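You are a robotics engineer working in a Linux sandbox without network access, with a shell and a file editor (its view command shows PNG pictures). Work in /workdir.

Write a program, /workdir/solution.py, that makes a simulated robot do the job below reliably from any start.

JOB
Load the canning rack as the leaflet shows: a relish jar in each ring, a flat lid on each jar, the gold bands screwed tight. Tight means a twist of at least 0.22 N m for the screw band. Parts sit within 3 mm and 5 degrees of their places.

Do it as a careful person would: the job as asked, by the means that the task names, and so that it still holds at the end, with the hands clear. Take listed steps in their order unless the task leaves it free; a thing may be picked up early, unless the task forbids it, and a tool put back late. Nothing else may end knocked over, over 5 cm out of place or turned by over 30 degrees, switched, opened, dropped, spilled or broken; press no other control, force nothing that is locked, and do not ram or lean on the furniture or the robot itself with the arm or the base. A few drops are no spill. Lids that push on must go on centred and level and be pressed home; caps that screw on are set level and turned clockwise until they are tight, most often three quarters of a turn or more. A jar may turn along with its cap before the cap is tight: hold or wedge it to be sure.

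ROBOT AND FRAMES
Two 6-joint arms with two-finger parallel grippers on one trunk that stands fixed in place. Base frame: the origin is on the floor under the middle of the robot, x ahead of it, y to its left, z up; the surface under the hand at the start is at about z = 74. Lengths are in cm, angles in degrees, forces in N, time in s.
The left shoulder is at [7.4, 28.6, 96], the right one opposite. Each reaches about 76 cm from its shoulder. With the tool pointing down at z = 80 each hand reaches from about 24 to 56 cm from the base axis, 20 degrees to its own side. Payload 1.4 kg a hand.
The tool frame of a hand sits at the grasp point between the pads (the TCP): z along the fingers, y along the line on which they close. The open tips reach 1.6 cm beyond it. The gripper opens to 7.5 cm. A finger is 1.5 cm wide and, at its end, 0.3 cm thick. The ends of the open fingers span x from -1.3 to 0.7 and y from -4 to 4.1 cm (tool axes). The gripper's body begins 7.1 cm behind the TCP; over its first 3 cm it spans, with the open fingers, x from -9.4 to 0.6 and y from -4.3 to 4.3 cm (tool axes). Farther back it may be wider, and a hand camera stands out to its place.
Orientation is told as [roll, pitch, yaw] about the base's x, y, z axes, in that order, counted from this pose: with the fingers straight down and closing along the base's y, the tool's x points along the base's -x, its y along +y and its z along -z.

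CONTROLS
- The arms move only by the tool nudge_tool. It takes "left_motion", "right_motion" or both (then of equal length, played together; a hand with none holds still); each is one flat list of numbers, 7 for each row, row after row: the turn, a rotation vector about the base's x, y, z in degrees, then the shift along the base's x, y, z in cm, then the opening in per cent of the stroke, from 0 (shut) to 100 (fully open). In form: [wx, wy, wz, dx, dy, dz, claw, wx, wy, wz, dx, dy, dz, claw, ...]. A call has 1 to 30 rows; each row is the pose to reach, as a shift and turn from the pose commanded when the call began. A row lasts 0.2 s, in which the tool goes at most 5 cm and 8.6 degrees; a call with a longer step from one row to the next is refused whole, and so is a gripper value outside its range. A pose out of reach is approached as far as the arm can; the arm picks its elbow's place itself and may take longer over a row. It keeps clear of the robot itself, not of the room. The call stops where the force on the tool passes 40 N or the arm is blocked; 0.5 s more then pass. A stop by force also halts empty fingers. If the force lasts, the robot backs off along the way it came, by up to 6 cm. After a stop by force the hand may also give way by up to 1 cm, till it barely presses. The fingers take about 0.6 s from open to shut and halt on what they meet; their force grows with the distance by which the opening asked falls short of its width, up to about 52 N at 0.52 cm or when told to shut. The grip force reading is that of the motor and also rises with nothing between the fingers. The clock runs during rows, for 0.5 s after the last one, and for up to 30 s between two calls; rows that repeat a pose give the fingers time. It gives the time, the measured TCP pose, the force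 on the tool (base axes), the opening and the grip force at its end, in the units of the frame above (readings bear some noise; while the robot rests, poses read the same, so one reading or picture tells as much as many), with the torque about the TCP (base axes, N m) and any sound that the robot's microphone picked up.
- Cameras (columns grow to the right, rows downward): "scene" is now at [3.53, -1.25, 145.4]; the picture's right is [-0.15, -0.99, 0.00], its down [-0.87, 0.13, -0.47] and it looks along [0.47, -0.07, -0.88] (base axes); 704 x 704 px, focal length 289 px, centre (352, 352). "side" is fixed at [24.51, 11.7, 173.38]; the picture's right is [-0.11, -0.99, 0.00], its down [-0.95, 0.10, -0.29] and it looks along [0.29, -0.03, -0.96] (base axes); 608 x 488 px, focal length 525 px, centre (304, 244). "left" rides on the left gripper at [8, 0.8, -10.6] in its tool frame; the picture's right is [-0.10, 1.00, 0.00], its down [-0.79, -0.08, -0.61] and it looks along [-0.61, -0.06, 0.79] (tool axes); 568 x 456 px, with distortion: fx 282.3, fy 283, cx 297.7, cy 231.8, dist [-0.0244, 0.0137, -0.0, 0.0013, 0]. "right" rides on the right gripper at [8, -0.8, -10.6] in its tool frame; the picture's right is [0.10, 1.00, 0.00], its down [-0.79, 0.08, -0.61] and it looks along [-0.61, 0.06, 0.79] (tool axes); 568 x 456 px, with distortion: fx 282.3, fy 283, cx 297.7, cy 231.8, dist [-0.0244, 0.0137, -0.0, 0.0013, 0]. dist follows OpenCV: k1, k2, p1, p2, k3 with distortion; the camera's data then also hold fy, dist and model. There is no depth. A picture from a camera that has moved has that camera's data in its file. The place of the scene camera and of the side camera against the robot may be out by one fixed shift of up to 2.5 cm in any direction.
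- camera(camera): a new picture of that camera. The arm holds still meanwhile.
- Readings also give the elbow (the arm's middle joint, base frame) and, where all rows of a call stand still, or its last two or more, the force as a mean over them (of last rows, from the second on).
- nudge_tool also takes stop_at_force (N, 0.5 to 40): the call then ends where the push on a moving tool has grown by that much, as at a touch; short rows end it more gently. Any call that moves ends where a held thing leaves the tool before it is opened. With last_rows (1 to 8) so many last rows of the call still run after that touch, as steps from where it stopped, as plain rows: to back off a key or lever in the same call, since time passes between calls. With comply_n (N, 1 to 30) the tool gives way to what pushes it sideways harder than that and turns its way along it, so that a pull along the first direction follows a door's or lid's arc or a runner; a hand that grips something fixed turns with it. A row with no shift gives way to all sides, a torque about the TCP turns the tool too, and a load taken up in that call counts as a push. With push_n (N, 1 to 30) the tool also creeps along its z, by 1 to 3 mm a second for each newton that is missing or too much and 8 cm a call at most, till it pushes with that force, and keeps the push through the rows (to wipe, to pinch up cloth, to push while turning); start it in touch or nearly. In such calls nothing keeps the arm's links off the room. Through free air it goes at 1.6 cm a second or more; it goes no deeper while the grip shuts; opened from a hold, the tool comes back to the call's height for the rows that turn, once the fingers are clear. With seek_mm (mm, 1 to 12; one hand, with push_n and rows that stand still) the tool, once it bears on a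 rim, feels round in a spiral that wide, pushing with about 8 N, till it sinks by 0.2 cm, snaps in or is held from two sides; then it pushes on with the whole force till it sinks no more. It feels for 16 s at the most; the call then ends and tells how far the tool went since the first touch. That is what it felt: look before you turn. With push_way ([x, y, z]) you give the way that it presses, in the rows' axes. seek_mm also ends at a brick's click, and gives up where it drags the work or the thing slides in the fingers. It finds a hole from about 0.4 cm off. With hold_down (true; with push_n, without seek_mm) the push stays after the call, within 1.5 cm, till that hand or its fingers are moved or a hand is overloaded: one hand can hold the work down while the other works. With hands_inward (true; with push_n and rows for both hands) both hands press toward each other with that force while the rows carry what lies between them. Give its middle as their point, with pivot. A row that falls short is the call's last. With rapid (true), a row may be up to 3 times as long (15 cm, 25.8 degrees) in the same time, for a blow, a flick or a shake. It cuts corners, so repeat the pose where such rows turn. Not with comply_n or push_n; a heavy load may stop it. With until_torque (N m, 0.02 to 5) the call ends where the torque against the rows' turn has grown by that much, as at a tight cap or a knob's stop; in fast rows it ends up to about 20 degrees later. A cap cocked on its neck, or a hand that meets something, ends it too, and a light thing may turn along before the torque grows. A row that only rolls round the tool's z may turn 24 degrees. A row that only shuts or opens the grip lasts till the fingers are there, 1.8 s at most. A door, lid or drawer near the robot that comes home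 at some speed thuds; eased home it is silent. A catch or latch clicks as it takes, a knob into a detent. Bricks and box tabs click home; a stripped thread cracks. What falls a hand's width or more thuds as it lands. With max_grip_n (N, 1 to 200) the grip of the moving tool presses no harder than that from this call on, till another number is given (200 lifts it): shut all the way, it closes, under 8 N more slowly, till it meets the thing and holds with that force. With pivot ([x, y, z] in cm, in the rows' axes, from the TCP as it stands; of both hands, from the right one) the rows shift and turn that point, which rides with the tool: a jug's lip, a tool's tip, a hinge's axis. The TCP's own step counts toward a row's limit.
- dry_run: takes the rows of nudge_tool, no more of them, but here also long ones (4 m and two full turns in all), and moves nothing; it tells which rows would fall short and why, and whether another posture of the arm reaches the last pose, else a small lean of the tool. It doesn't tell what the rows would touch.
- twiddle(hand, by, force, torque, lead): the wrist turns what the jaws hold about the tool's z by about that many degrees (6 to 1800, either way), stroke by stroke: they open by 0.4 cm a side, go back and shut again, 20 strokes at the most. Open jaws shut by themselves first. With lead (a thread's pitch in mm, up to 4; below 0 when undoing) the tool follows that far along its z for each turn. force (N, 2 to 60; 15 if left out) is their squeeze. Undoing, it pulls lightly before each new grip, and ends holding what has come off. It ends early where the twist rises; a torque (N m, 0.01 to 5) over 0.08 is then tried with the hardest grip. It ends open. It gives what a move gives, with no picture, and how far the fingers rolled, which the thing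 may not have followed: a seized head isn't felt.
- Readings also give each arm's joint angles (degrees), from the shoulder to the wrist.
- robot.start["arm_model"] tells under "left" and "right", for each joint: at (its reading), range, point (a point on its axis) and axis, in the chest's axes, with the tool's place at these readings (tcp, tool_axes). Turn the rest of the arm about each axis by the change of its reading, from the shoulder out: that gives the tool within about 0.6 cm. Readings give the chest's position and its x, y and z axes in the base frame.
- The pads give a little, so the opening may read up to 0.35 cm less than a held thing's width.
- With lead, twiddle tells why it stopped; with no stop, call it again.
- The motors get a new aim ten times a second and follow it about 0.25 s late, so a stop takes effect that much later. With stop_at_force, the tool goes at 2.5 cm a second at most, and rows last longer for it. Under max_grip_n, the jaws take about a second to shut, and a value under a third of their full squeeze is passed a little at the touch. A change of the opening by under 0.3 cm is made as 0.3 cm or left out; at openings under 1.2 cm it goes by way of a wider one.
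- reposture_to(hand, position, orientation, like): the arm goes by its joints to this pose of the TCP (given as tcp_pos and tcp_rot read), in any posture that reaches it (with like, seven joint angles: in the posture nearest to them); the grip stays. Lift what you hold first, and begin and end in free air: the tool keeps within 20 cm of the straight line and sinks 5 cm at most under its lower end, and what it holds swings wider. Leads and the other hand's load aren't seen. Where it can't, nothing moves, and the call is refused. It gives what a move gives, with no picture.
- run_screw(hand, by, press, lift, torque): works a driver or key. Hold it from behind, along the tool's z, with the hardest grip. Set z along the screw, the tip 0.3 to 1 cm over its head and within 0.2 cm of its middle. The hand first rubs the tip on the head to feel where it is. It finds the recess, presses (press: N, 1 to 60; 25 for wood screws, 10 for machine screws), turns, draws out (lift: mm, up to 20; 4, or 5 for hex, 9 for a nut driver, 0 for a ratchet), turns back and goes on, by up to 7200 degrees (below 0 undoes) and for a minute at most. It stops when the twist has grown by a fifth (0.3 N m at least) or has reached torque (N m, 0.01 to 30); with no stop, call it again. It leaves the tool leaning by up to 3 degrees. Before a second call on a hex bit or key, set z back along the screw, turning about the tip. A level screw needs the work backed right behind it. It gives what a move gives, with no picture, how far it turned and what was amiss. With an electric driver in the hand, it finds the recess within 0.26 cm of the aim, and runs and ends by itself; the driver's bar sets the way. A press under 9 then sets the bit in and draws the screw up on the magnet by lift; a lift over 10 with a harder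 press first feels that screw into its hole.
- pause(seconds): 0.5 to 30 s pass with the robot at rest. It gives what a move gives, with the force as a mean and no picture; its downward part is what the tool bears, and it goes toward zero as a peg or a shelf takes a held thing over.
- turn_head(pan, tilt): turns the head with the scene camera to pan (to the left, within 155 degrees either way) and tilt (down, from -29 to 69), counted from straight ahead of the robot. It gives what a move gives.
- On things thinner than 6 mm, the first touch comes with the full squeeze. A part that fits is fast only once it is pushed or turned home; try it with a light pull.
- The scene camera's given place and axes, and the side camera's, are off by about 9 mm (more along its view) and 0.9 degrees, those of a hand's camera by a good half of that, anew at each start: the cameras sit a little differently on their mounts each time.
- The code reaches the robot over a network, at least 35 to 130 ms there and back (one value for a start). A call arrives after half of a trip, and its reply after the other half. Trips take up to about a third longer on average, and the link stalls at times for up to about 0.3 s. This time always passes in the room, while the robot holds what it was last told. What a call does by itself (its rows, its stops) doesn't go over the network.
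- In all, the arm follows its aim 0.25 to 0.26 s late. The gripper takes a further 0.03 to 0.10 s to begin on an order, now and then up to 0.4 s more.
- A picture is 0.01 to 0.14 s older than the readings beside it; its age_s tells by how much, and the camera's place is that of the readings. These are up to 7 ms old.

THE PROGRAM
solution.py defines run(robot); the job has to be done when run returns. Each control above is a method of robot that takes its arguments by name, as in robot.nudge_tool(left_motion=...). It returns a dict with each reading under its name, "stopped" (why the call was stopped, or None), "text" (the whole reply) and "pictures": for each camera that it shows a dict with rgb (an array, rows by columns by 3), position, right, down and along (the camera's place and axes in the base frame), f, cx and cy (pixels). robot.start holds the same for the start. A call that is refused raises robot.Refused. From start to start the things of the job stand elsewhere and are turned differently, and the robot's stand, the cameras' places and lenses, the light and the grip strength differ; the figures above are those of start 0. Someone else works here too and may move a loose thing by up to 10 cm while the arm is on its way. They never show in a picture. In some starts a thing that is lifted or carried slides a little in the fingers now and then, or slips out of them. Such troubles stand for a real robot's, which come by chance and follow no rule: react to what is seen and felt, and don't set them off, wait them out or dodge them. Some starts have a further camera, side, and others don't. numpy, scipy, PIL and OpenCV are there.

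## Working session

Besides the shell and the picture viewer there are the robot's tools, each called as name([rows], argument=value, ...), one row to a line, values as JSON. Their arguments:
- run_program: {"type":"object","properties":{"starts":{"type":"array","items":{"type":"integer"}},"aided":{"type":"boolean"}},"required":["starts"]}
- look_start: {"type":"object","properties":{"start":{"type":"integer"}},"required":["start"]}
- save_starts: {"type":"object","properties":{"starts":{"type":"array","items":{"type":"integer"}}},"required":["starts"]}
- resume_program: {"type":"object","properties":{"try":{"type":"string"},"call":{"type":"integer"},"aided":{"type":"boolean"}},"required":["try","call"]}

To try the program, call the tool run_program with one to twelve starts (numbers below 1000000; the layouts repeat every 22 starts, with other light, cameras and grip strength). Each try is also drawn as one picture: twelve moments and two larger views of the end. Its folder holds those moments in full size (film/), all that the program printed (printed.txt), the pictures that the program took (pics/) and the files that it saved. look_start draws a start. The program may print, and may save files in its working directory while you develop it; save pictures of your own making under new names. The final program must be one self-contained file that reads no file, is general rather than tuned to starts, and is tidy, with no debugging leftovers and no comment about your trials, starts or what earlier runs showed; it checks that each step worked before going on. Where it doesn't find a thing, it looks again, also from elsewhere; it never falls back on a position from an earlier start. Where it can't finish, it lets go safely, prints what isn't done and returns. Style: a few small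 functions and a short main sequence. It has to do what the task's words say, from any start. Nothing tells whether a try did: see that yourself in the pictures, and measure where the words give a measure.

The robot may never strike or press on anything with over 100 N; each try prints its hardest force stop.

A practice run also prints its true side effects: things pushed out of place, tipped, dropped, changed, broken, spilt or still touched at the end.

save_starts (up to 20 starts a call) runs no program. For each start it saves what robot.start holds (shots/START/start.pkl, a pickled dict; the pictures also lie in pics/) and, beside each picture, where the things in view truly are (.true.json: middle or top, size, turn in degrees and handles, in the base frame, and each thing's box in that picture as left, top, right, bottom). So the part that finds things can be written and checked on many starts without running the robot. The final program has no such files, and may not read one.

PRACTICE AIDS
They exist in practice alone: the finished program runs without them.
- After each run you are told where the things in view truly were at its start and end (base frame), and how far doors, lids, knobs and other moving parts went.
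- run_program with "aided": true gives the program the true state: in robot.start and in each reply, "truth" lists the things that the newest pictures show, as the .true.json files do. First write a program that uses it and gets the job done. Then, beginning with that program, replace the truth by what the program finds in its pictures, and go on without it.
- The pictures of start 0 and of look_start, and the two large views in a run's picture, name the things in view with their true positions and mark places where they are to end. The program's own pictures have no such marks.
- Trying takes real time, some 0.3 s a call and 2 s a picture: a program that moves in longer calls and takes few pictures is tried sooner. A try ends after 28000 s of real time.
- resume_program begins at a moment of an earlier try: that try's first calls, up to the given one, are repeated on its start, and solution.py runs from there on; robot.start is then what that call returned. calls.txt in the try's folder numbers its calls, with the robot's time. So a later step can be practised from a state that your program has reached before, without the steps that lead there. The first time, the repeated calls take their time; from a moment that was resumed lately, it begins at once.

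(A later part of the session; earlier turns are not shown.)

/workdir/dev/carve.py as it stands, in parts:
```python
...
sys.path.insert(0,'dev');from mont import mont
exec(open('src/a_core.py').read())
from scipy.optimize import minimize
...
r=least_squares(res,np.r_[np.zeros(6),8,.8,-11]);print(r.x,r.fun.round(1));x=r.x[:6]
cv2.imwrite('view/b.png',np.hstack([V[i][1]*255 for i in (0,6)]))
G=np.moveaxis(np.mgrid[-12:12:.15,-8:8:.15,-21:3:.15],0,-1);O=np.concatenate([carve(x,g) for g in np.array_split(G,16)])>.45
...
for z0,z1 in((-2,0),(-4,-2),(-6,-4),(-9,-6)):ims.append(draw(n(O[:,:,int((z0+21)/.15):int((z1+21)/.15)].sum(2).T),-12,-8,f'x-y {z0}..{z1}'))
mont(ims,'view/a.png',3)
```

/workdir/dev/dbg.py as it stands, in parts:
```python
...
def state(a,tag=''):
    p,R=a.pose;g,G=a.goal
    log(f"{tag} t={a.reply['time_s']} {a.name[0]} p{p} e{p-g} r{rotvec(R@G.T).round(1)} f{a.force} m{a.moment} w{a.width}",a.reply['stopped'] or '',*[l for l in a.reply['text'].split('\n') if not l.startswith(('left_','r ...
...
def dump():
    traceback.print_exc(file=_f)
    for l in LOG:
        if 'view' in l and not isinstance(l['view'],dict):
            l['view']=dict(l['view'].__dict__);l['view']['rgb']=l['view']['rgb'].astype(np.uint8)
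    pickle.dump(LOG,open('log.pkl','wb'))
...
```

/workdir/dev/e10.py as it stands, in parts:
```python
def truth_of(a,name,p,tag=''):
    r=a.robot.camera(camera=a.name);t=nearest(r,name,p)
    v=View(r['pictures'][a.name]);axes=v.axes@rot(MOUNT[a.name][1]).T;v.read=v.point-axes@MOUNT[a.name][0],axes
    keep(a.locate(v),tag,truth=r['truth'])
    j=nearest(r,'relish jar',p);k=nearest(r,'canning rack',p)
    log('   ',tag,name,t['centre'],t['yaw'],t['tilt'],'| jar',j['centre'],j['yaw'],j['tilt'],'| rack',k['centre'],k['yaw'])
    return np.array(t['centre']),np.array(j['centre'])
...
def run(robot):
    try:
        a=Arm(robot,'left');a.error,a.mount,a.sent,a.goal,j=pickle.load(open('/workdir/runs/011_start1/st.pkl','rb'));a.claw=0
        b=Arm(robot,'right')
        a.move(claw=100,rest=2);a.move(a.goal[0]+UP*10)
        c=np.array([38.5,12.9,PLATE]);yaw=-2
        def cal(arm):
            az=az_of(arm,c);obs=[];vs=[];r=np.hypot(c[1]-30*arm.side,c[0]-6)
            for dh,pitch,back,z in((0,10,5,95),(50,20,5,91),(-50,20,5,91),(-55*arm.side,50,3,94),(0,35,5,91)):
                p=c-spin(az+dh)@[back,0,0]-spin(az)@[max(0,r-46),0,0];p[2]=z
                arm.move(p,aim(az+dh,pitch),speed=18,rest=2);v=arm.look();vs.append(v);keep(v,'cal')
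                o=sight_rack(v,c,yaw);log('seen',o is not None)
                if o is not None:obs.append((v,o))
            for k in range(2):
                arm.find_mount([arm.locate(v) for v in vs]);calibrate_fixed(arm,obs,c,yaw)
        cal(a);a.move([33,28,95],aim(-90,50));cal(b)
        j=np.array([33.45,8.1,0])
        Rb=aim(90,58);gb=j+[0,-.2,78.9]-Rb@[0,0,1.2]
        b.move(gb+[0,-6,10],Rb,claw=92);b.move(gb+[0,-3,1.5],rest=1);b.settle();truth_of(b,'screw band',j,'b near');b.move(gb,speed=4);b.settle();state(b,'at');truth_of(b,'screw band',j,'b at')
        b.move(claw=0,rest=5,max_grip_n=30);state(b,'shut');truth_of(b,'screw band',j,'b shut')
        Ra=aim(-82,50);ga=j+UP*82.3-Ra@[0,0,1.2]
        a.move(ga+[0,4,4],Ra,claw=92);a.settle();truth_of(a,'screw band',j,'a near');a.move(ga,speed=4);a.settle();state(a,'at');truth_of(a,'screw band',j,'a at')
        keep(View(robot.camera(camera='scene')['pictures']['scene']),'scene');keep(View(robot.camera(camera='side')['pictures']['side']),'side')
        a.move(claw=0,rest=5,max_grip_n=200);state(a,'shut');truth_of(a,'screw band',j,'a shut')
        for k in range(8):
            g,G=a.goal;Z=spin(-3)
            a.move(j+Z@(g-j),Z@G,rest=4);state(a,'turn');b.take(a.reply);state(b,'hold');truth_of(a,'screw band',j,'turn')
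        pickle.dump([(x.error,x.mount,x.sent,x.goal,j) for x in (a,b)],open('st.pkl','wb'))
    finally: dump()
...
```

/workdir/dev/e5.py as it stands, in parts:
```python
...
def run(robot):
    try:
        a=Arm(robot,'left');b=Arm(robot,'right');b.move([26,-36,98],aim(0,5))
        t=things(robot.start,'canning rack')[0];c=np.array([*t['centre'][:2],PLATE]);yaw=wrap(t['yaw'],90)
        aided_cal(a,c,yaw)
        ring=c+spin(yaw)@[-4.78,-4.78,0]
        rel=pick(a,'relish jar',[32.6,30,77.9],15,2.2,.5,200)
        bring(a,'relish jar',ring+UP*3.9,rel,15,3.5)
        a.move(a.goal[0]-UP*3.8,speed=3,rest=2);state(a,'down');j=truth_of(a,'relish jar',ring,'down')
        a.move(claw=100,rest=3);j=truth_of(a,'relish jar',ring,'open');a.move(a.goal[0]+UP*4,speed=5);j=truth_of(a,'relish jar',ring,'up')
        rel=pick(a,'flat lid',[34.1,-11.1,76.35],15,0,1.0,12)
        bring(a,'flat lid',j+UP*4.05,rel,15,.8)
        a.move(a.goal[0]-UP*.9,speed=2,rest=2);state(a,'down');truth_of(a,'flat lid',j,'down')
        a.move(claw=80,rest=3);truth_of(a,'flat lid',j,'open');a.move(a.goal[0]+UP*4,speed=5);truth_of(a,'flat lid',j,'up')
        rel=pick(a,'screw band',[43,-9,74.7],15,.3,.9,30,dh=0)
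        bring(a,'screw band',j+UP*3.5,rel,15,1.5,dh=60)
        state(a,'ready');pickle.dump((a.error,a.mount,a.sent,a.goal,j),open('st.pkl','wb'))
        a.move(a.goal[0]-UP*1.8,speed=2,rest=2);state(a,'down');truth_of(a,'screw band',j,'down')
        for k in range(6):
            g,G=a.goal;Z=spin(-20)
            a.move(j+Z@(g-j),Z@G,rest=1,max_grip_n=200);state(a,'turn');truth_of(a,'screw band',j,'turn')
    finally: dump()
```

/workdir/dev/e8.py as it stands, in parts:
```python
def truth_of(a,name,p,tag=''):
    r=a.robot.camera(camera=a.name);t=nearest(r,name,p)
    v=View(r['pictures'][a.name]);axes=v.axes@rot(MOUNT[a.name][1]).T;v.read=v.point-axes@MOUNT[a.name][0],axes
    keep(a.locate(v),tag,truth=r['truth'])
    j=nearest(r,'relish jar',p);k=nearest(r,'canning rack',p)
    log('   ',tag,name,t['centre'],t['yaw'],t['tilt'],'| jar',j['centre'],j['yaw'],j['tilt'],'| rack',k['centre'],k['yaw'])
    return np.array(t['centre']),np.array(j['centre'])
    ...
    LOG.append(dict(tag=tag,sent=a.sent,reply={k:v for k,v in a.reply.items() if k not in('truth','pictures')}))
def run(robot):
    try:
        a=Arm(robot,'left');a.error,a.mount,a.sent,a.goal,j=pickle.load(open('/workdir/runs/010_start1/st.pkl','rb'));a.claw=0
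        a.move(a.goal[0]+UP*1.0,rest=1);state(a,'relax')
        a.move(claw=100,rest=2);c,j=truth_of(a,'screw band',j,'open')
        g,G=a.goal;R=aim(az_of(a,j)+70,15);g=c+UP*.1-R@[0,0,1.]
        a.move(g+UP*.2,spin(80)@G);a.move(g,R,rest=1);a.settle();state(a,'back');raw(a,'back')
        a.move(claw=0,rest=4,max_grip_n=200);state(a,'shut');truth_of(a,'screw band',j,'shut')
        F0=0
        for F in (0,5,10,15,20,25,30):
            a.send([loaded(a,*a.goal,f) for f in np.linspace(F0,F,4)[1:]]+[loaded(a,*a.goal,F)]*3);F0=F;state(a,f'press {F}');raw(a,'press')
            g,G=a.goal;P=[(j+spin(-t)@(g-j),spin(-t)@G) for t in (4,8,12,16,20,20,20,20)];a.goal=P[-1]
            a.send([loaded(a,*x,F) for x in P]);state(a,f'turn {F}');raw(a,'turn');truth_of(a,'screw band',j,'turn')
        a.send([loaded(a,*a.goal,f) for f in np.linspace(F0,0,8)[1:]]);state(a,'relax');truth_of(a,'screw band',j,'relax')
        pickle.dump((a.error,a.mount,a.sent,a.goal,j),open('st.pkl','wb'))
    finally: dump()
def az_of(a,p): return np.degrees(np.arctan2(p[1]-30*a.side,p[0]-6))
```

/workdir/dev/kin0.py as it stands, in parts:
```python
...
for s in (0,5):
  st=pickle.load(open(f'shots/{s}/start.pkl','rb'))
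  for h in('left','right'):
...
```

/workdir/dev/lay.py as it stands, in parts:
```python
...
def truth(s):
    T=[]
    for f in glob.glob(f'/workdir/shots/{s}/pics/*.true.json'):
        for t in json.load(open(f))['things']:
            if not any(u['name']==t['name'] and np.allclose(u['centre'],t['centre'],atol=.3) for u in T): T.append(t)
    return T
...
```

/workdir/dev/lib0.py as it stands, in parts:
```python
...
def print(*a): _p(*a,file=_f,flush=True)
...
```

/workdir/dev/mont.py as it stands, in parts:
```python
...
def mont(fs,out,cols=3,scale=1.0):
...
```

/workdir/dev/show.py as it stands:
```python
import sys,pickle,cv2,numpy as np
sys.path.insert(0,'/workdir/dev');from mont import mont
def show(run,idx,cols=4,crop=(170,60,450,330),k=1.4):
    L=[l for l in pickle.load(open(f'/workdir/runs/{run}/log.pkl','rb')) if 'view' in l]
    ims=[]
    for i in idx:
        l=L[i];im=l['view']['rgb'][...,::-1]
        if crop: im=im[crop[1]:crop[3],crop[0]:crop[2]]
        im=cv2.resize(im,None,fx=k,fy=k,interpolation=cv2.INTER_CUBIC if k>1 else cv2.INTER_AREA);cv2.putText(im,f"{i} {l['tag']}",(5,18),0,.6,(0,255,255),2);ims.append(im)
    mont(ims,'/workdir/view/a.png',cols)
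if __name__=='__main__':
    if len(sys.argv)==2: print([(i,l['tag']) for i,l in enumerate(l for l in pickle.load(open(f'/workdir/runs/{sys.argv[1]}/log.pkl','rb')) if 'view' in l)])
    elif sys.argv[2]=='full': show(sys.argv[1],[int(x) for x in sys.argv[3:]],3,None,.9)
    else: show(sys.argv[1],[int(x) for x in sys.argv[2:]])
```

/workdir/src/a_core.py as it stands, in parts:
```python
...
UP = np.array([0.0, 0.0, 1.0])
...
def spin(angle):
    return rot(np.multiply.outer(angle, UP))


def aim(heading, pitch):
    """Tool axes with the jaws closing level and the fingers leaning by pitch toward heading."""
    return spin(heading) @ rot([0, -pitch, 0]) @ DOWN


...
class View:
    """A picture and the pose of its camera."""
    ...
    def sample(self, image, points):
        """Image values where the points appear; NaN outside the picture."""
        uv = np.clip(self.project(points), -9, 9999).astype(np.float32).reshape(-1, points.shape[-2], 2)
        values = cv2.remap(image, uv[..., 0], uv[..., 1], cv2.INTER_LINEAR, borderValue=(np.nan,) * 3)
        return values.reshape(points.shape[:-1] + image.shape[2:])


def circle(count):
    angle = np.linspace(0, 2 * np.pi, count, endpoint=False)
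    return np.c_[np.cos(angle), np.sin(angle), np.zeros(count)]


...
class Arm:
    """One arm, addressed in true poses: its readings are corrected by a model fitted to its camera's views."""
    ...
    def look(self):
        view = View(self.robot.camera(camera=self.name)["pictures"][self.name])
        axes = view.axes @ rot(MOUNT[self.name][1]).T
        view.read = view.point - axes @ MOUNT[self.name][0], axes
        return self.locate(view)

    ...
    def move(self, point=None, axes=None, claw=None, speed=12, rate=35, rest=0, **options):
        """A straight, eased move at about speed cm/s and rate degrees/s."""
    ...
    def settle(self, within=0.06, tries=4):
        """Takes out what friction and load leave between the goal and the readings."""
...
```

```bash
cd /workdir; cat > dev/plan_view.py <<'E'
import sys,pickle,cv2,numpy as np
sys.path.insert(0,'dev');from mont import mont;from lay import truth
exec(open('src/a_core.py').read())
k=4.2
def px(p): return (int((65-p[1])*k),int((100-p[0])*k))
ims=[]
for s in range(22):
    st=pickle.load(open(f'shots/{s}/start.pkl','rb'));T=truth(s)+[t for t in (truth(s+22) if s<18 else [])]
    G=np.zeros((int(90*k),int(115*k),3));G[...,0]=100-np.arange(G.shape[0])[:,None]/k;G[...,1]=65-np.arange(G.shape[1])[None]/k;G[...,2]=74
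    v=View(st['pictures']['scene']);im=np.nan_to_num(v.sample(v.rgb,G))[...,::-1].astype(np.uint8).copy()
    D={}
    U=[]
    for t in T:
        if not any(u['name']==t['name'] and np.allclose(u['centre'],t['centre'],atol=1) for u in U):U.append(t)
    for t in U:
        c=t['centre'];n=t['name']
        col={'relish jar':(0,255,0),'flat lid':(255,255,0),'screw band':(0,255,255),'canning rack':(0,0,255)}.get(n)
        if col:
            cv2.circle(im,px(c),int(t['size'][1]/2*k),col,1)
            D.setdefault(n,[]).append(round(min(np.hypot(c[0]-6,c[1]-30),np.hypot(c[0]-6,c[1]+30)),1))
        if n=='canning rack':
            h=spin(t['yaw'])@[11.4,0,0];cv2.line(im,px(c+h),px(c-h),col);ry=t['yaw']
        if n in('peg board','canning leaflet'):
            P=[px(c+spin(t['yaw'])@[a*t['size'][0]/2,b*t['size'][1]/2,0]) for a,b in((1,1),(1,-1),(-1,-1),(-1,1))];cv2.polylines(im,[np.array(P)],True,(255,0,255))
    for y in(30,-30):cv2.circle(im,px((6,y)),int(62*k),(255,128,0),1)
    cv2.putText(im,str(s),(5,20),0,.7,(255,255,255),2);ims.append(im)
    print(s,ry,'jars',sorted(D['relish jar']),'bands',sorted(D['screw band']),'lids',sorted(D['flat lid']))
mont(ims[:12],'view/a.png',4);mont(ims[12:],'view/b.png',4)
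E
python dev/plan_view.py | sed 's/np.float64//g; s/[()]//g'
```

```text
0 -138.0 jars [39.3, 49.1, 59.9, 72.9] bands [27.2, 36.0, 43.7, 49.4] lids [25.1, 27.0, 33.7, 35.1]
1 -88.0 jars [26.6, 38.7, 47.8, 50.9] bands [42.5, 42.5, 54.1, 59.8] lids [21.8, 28.5, 28.5, 33.9]
2 -89.0 jars [35.7, 38.4, 39.5, 50.0] bands [42.6, 44.9, 54.4, 57.1] lids [24.2, 28.1, 32.3, 35.3]
3 -90.0 jars [19.4, 37.7, 52.0, 61.9] bands [33.8, 38.5, 44.2, 48.7] lids [15.9, 21.3, 23.6, 27.6]
4 -90.0 jars [28.1, 29.7, 44.4, 51.3] bands [42.2, 52.1, 55.9, 60.2] lids [20.7, 26.6, 28.0, 32.6]
5 -142.0 jars [41.9, 61.6, 61.7, 72.3] bands [34.7, 39.2, 42.2, 53.5] lids [22.4, 23.0, 31.0, 31.4]
6 -121.0 jars [54.7, 57.7, 67.0, 72.2] bands [22.2, 37.0, 40.5, 57.1] lids [18.6, 19.8, 27.2, 28.0]
7 -90.0 jars [21.3, 45.2, 50.4, 55.3] bands [40.9, 48.0, 48.8, 59.9] lids [23.4, 28.4, 31.1, 35.1]
8 -136.0 jars [36.6, 48.8, 60.0, 70.3] bands [28.4, 33.2, 43.0, 57.1] lids [28.3, 28.6, 36.2, 37.1]
9 -87.0 jars [25.7, 37.1, 47.5, 51.4] bands [50.2, 57.8, 58.6, 60.6] lids [24.6, 28.9, 32.5, 35.9]
10 -144.0 jars [53.6, 63.2, 71.4, 73.9] bands [28.7, 34.9, 37.5, 45.0] lids [28.0, 29.7, 36.6, 37.9]
11 -129.0 jars [52.9, 60.5, 64.2, 72.3] bands [31.2, 35.6, 41.5, 47.2] lids [19.4, 21.9, 28.0, 29.8]
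12 58.0 jars [47.8, 53.6, 55.7, 76.2] bands [24.7, 36.0, 47.0, 50.4] lids [24.4, 24.6, 33.0, 33.1]
13 -3.0 jars [29.6, 30.1, 38.6, 47.5] bands [43.8, 45.0, 57.2, 57.8] lids [20.7, 26.7, 27.8, 32.6]
14 -90.0 jars [30.9, 32.7, 45.3, 48.7] bands [38.5, 43.8, 45.8, 53.4] lids [24.6, 26.0, 33.0, 34.1]
15 135.0 jars [45.4, 60.6, 69.0, 69.8] bands [30.2, 34.3, 41.8, 45.0] lids [18.3, 21.7, 26.7, 29.2]
16 -59.0 jars [51.4, 59.4, 73.6, 74.0] bands [30.7, 33.6, 39.3, 44.8] lids [26.4, 26.7, 34.9, 35.2]
17 -135.0 jars [44.4, 54.5, 57.9, 71.1] bands [27.6, 30.0, 38.1, 45.7] lids [23.3, 23.6, 31.9, 32.1]
18 -87.0 jars [25.2, 27.5, 34.1, 56.5] bands [36.6, 48.9, 57.8, 59.3] lids [28.4, 28.5, 36.7, 36.9]
19 -136.0 jars [46.3, 56.0, 63.2, 67.2] bands [34.1, 35.1, 39.6, 44.4] lids [19.7, 19.9, 28.2, 28.3]
20 -135.0 jars [40.1, 47.6, 60.8, 70.7] bands [36.5, 38.7, 49.0, 68.2] lids [31.5, 34.9, 36.7, 42.5]
21 -9.0 jars [28.0, 40.0, 45.6, 48.9] bands [44.3, 48.8, 49.4, 65.9] lids [27.3, 33.8, 33.9, 39.4]
```

View /workdir/view/a.png

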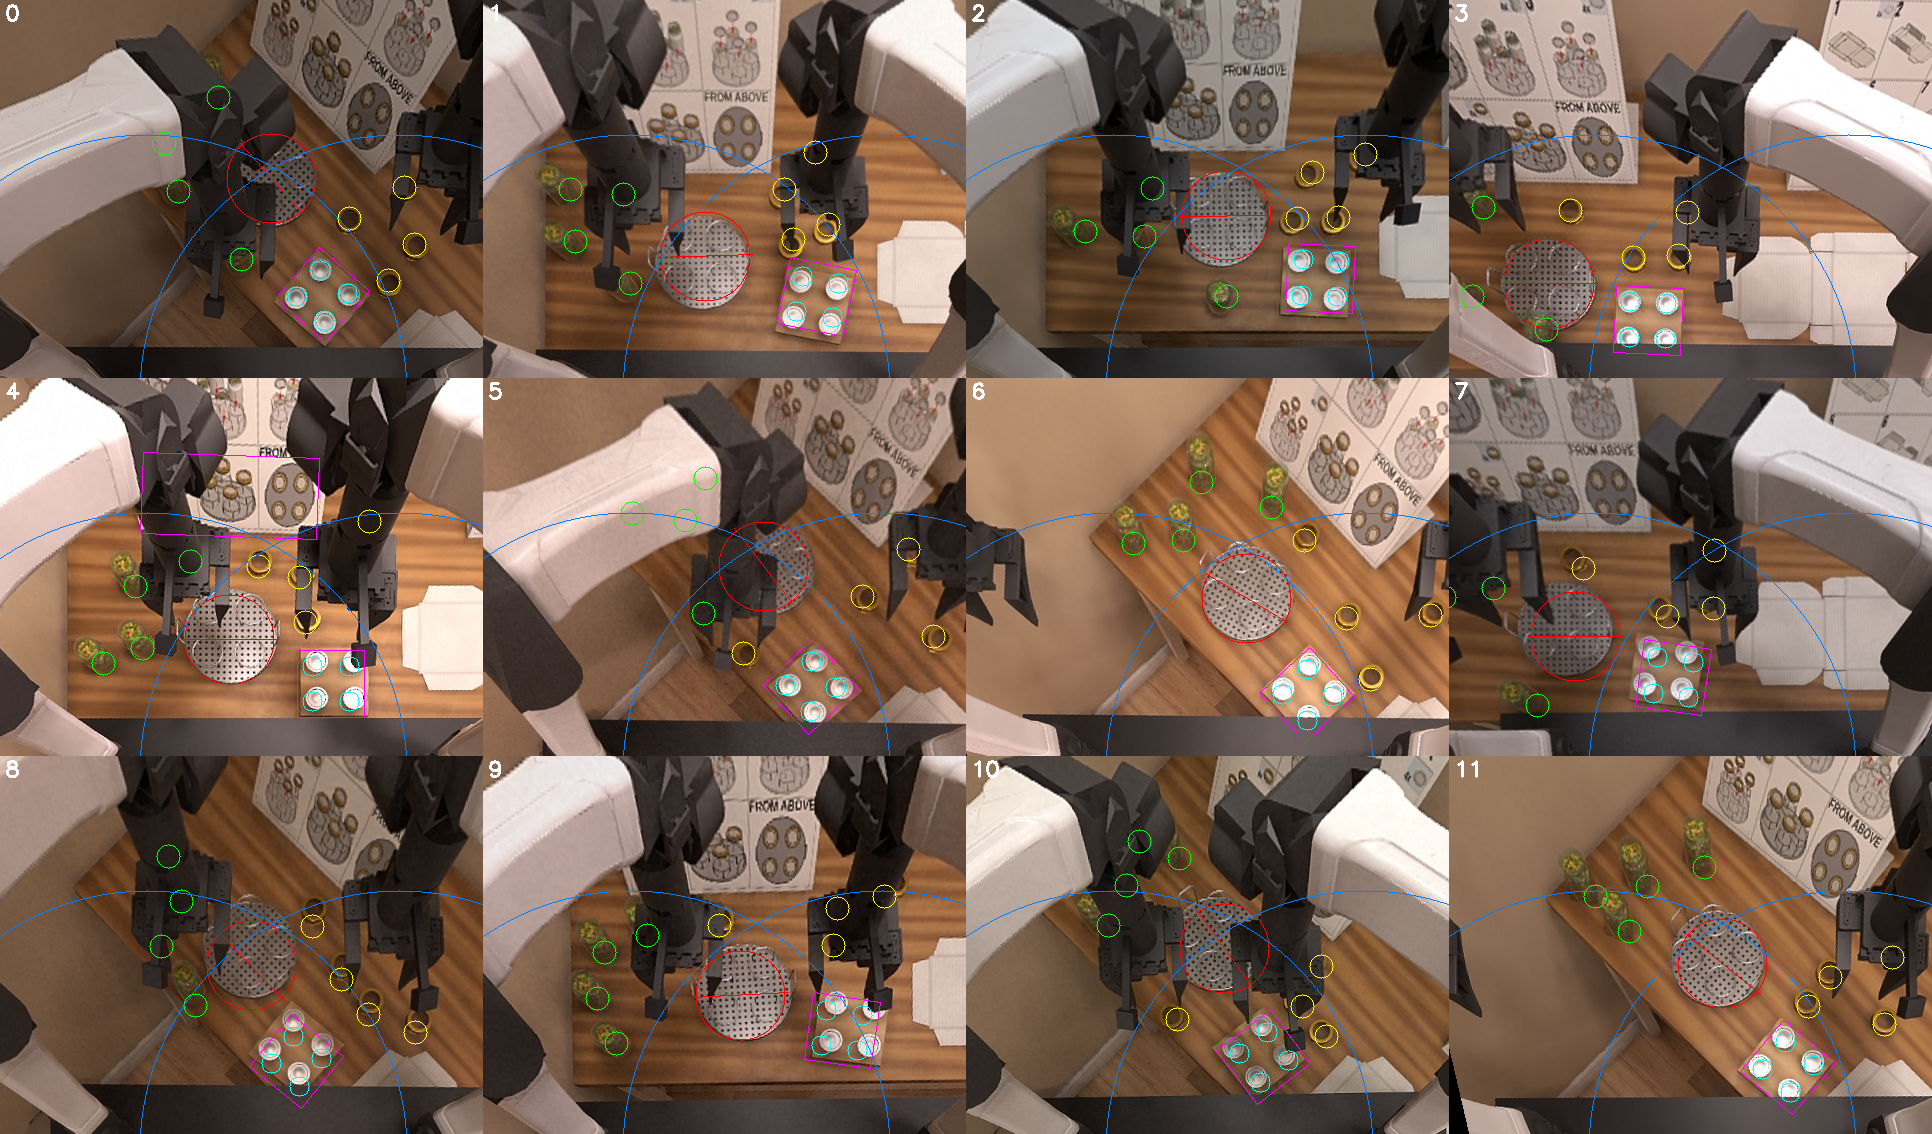

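View /workdir/view/b.png

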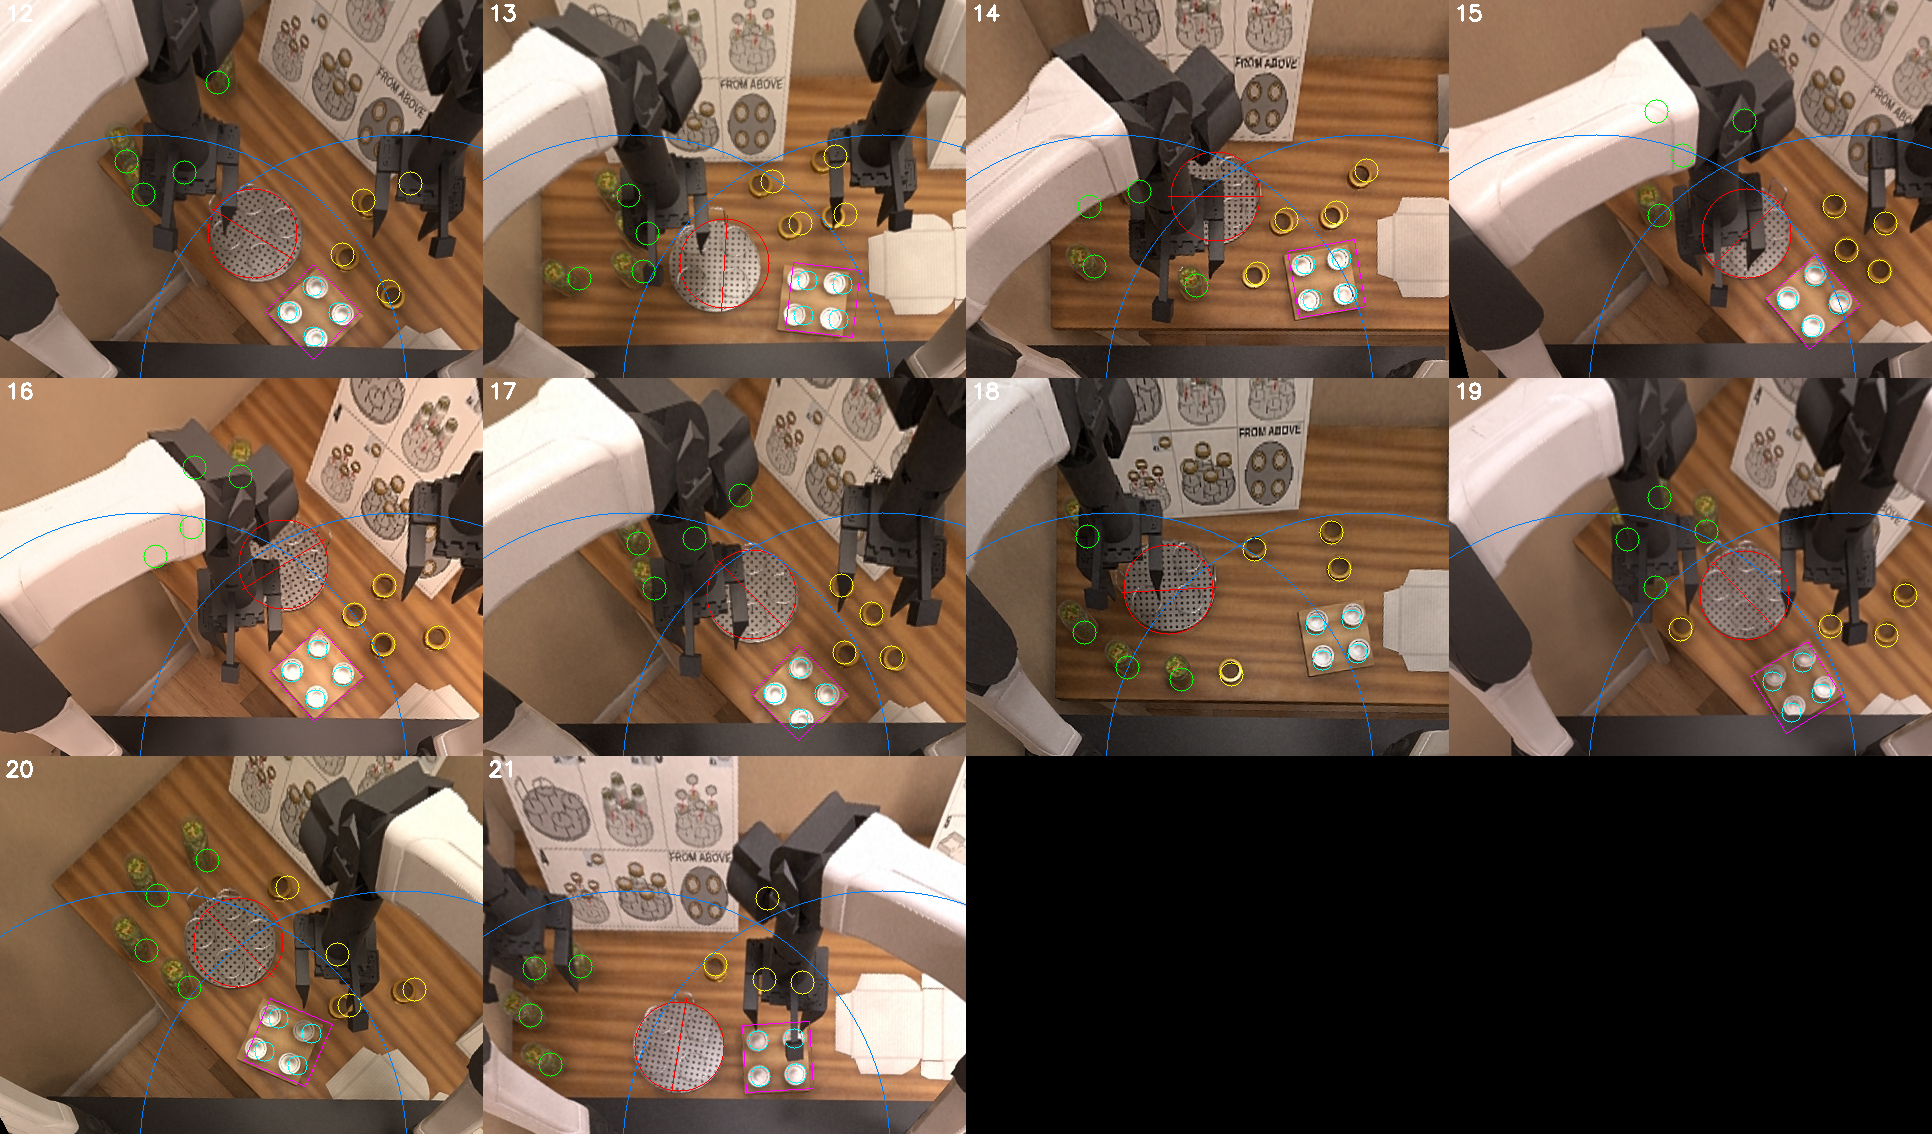

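```bash
cd /workdir; python dev/show.py 008_start1 0 2 3 5 6 10 11 13 14 16 18 21 22 24 25 26; python - <<'E'
import pickle
st=pickle.load(open('shots/0/start.pkl','rb'))
for j in st['arm_model']['left']['joints'] if 'joints' in st['arm_model']['left'] else [st['arm_model']['left']]: print(j)
print(st.keys())
E
```

```text
{'at': [44.21, 17.41, 0.0, 89.44, 73.41, 90.27, 44.02], 'range': [[-148.0, 173.0], [-88.0, 118.0], [0.0, 0.0], [2.0, 175.0], [-88.0, 88.0], [2.0, 178.0], [-118.0, 118.0]], 'point': [[6.0, 30.0, -4.09], [7.43, 28.6, 0.0], [7.43, 28.6, 0.0], [13.09, 23.09, 25.19], [31.15, 5.53, 23.83], [33.96, 2.8, 16.41], [31.12, 5.58, 12.9]], 'axis': [[0.0, 0.0, -1.0], [0.6973, 0.7168, 0.0], [0.0, 0.0, 0.0], [0.6973, 0.7168, 0.0], [0.6973, 0.7168, 0.0], [0.7168, -0.6973, -0.0047], [0.0, -0.0067, 1.0]], 'slides': [False, False, False, False, False, False, False], 'tcp': [26.72, 5.68, -0.2], 'tool_axes': [[-1.0, 0.0033, 0.0], [0.0033, 1.0, 0.0067], [0.0, 0.0067, -1.0]]}
dict_keys(['stopped', 'text', 'time_s', 'left_tcp_pos', 'left_tcp_rot', 'left_wrist_force', 'left_moment', 'left_grip_width', 'left_grasp_force', 'left_joint angles', 'left_elbow', 'right_tcp_pos', 'right_tcp_rot', 'right_wrist_force', 'right_moment', 'right_grip_width', 'right_grasp_force', 'right_joint angles', 'right_elbow', 'chest position', 'chest axes', 'head pan, tilt', 'pictures', 'arm_model'])
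```

View /workdir/view/a.png

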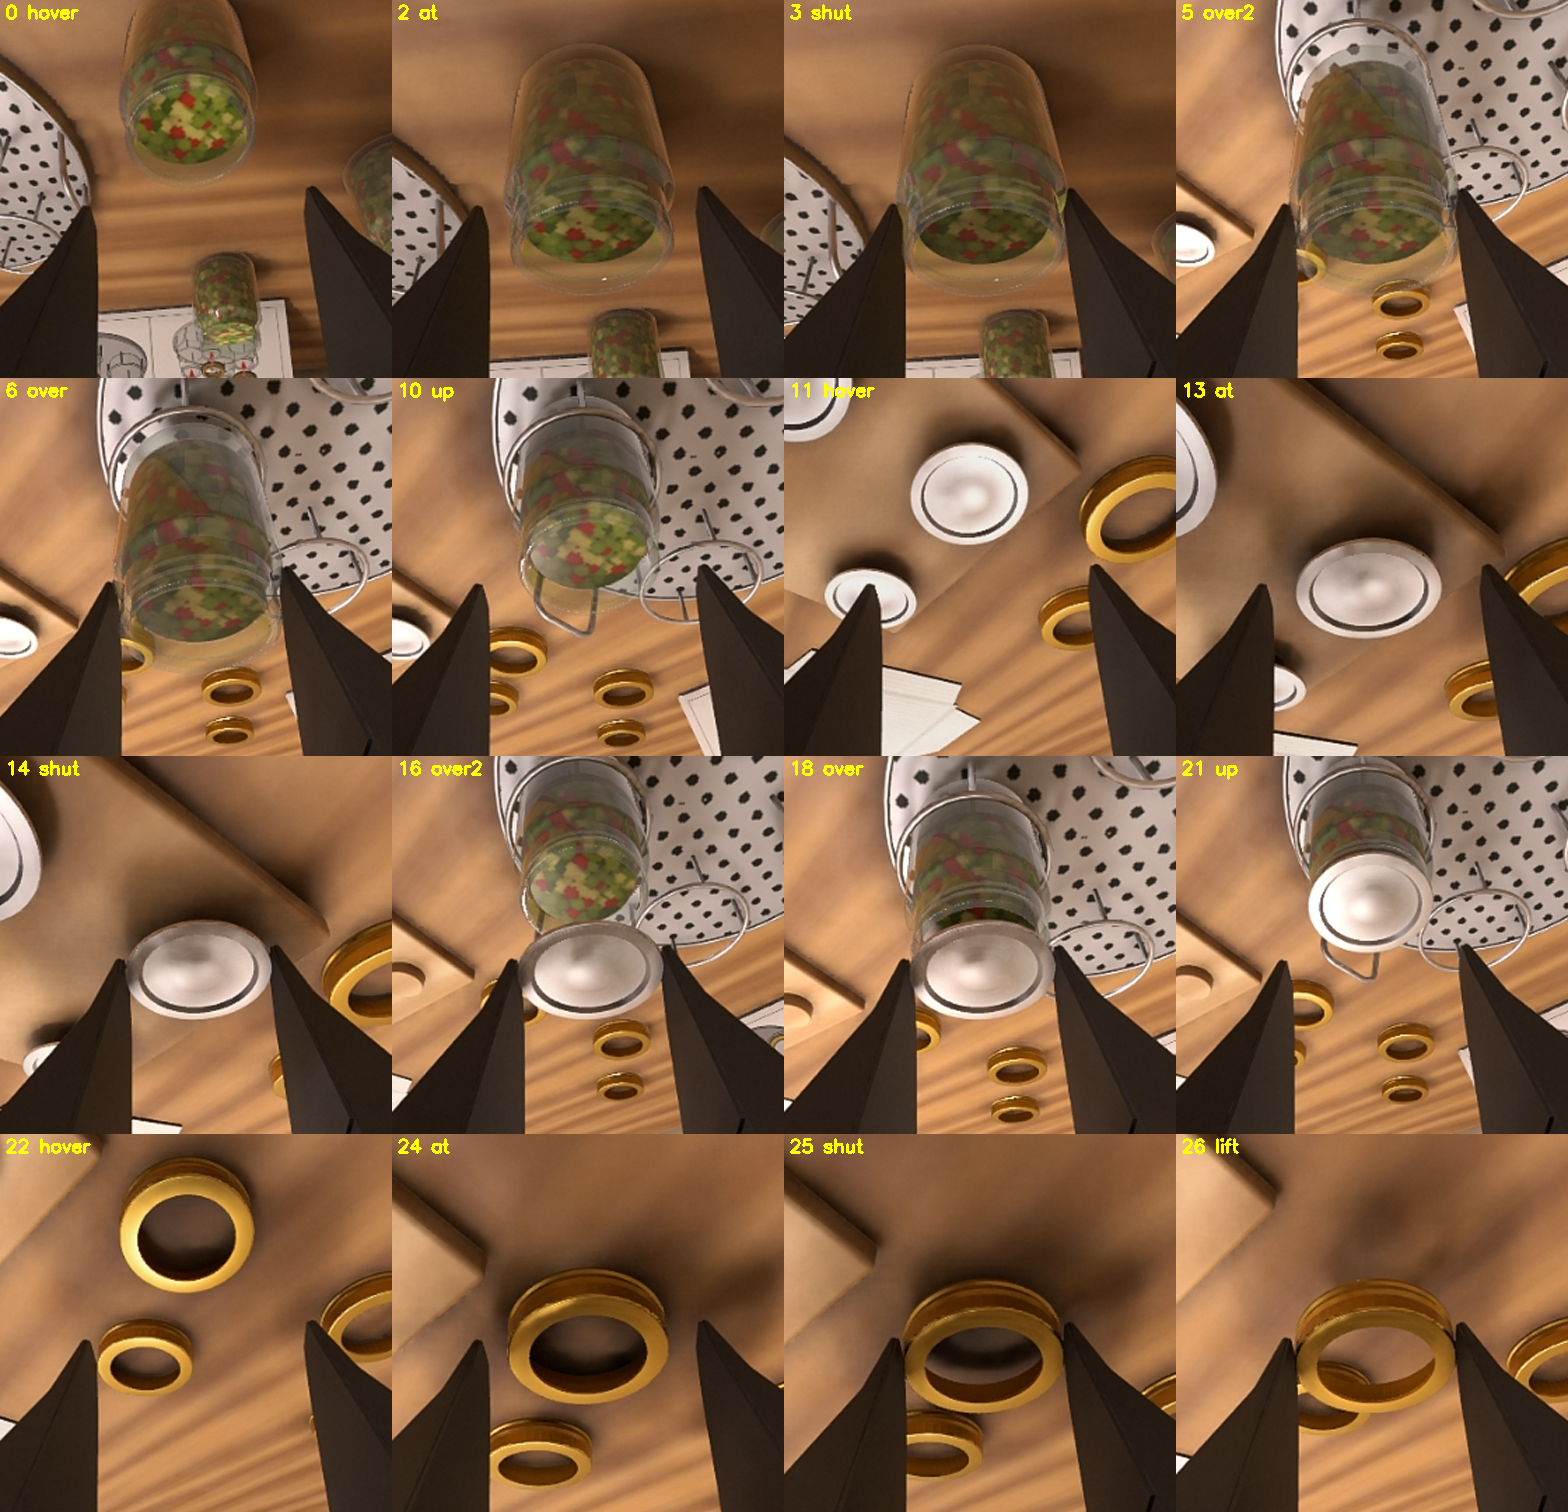

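```bash
cd /workdir; tail -1 runs/014_start1/calls.txt
python - <<'E'
s=open('dev/e8.py').read()
s=s[:s.index('def run')]+'''
def run(robot):
    try:
        a=Arm(robot,'left');b=Arm(robot,'right')
        for x,st in zip((a,b),pickle.load(open('/workdir/runs/014_start1/st.pkl','rb'))):x.error,x.mount,x.sent,x.goal,j=st;x.claw=0
        b.move(claw=100,rest=2);b.move(b.goal[0]+[0,-2,3]);b.move(b.goal[0]+[0,-12,10]);b.move([26,-40,100],aim(0,10))
        a.move(claw=100,rest=2);a.move(a.goal[0]+UP*6)
        c,j=truth_of(a,'screw band',j+UP*82,'up');j=j-UP*3.9
        R=aim(-60,25);g=j+UP*4.6-R@[-.2,0,.5]
        a.move(g+UP*7,R);a.move(g,speed=5);a.settle();a.move(claw=0,rest=5,max_grip_n=200);state(a,'shut');truth_of(a,'screw band',j+UP*8,'shut')
        for d in circle(8):
            a.move(g+d*.45,rest=2);state(a,'round');truth_of(a,'screw band',j+UP*8,'round')
        for k in range(1,5):
            a.move(g+np.array([-2.2,-.5,0])*k,speed=3,rest=1);state(a,'pull');truth_of(a,'screw band',j+UP*8,'pull')
        a.move(a.goal[0]+[.5,.1,0],rest=2);state(a,'back');truth_of(a,'screw band',j+UP*8,'back')
        a.move(claw=100,rest=2);a.move(a.goal[0]+UP*10);truth_of(a,'screw band',j+UP*8,'end')
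    finally: dump()
'''
open('dev/e11.py','w').write(s)
E
cat src/a_core.py dev/dbg.py dev/e11.py > solution.py
```

```text
339 389.9 s camera
```

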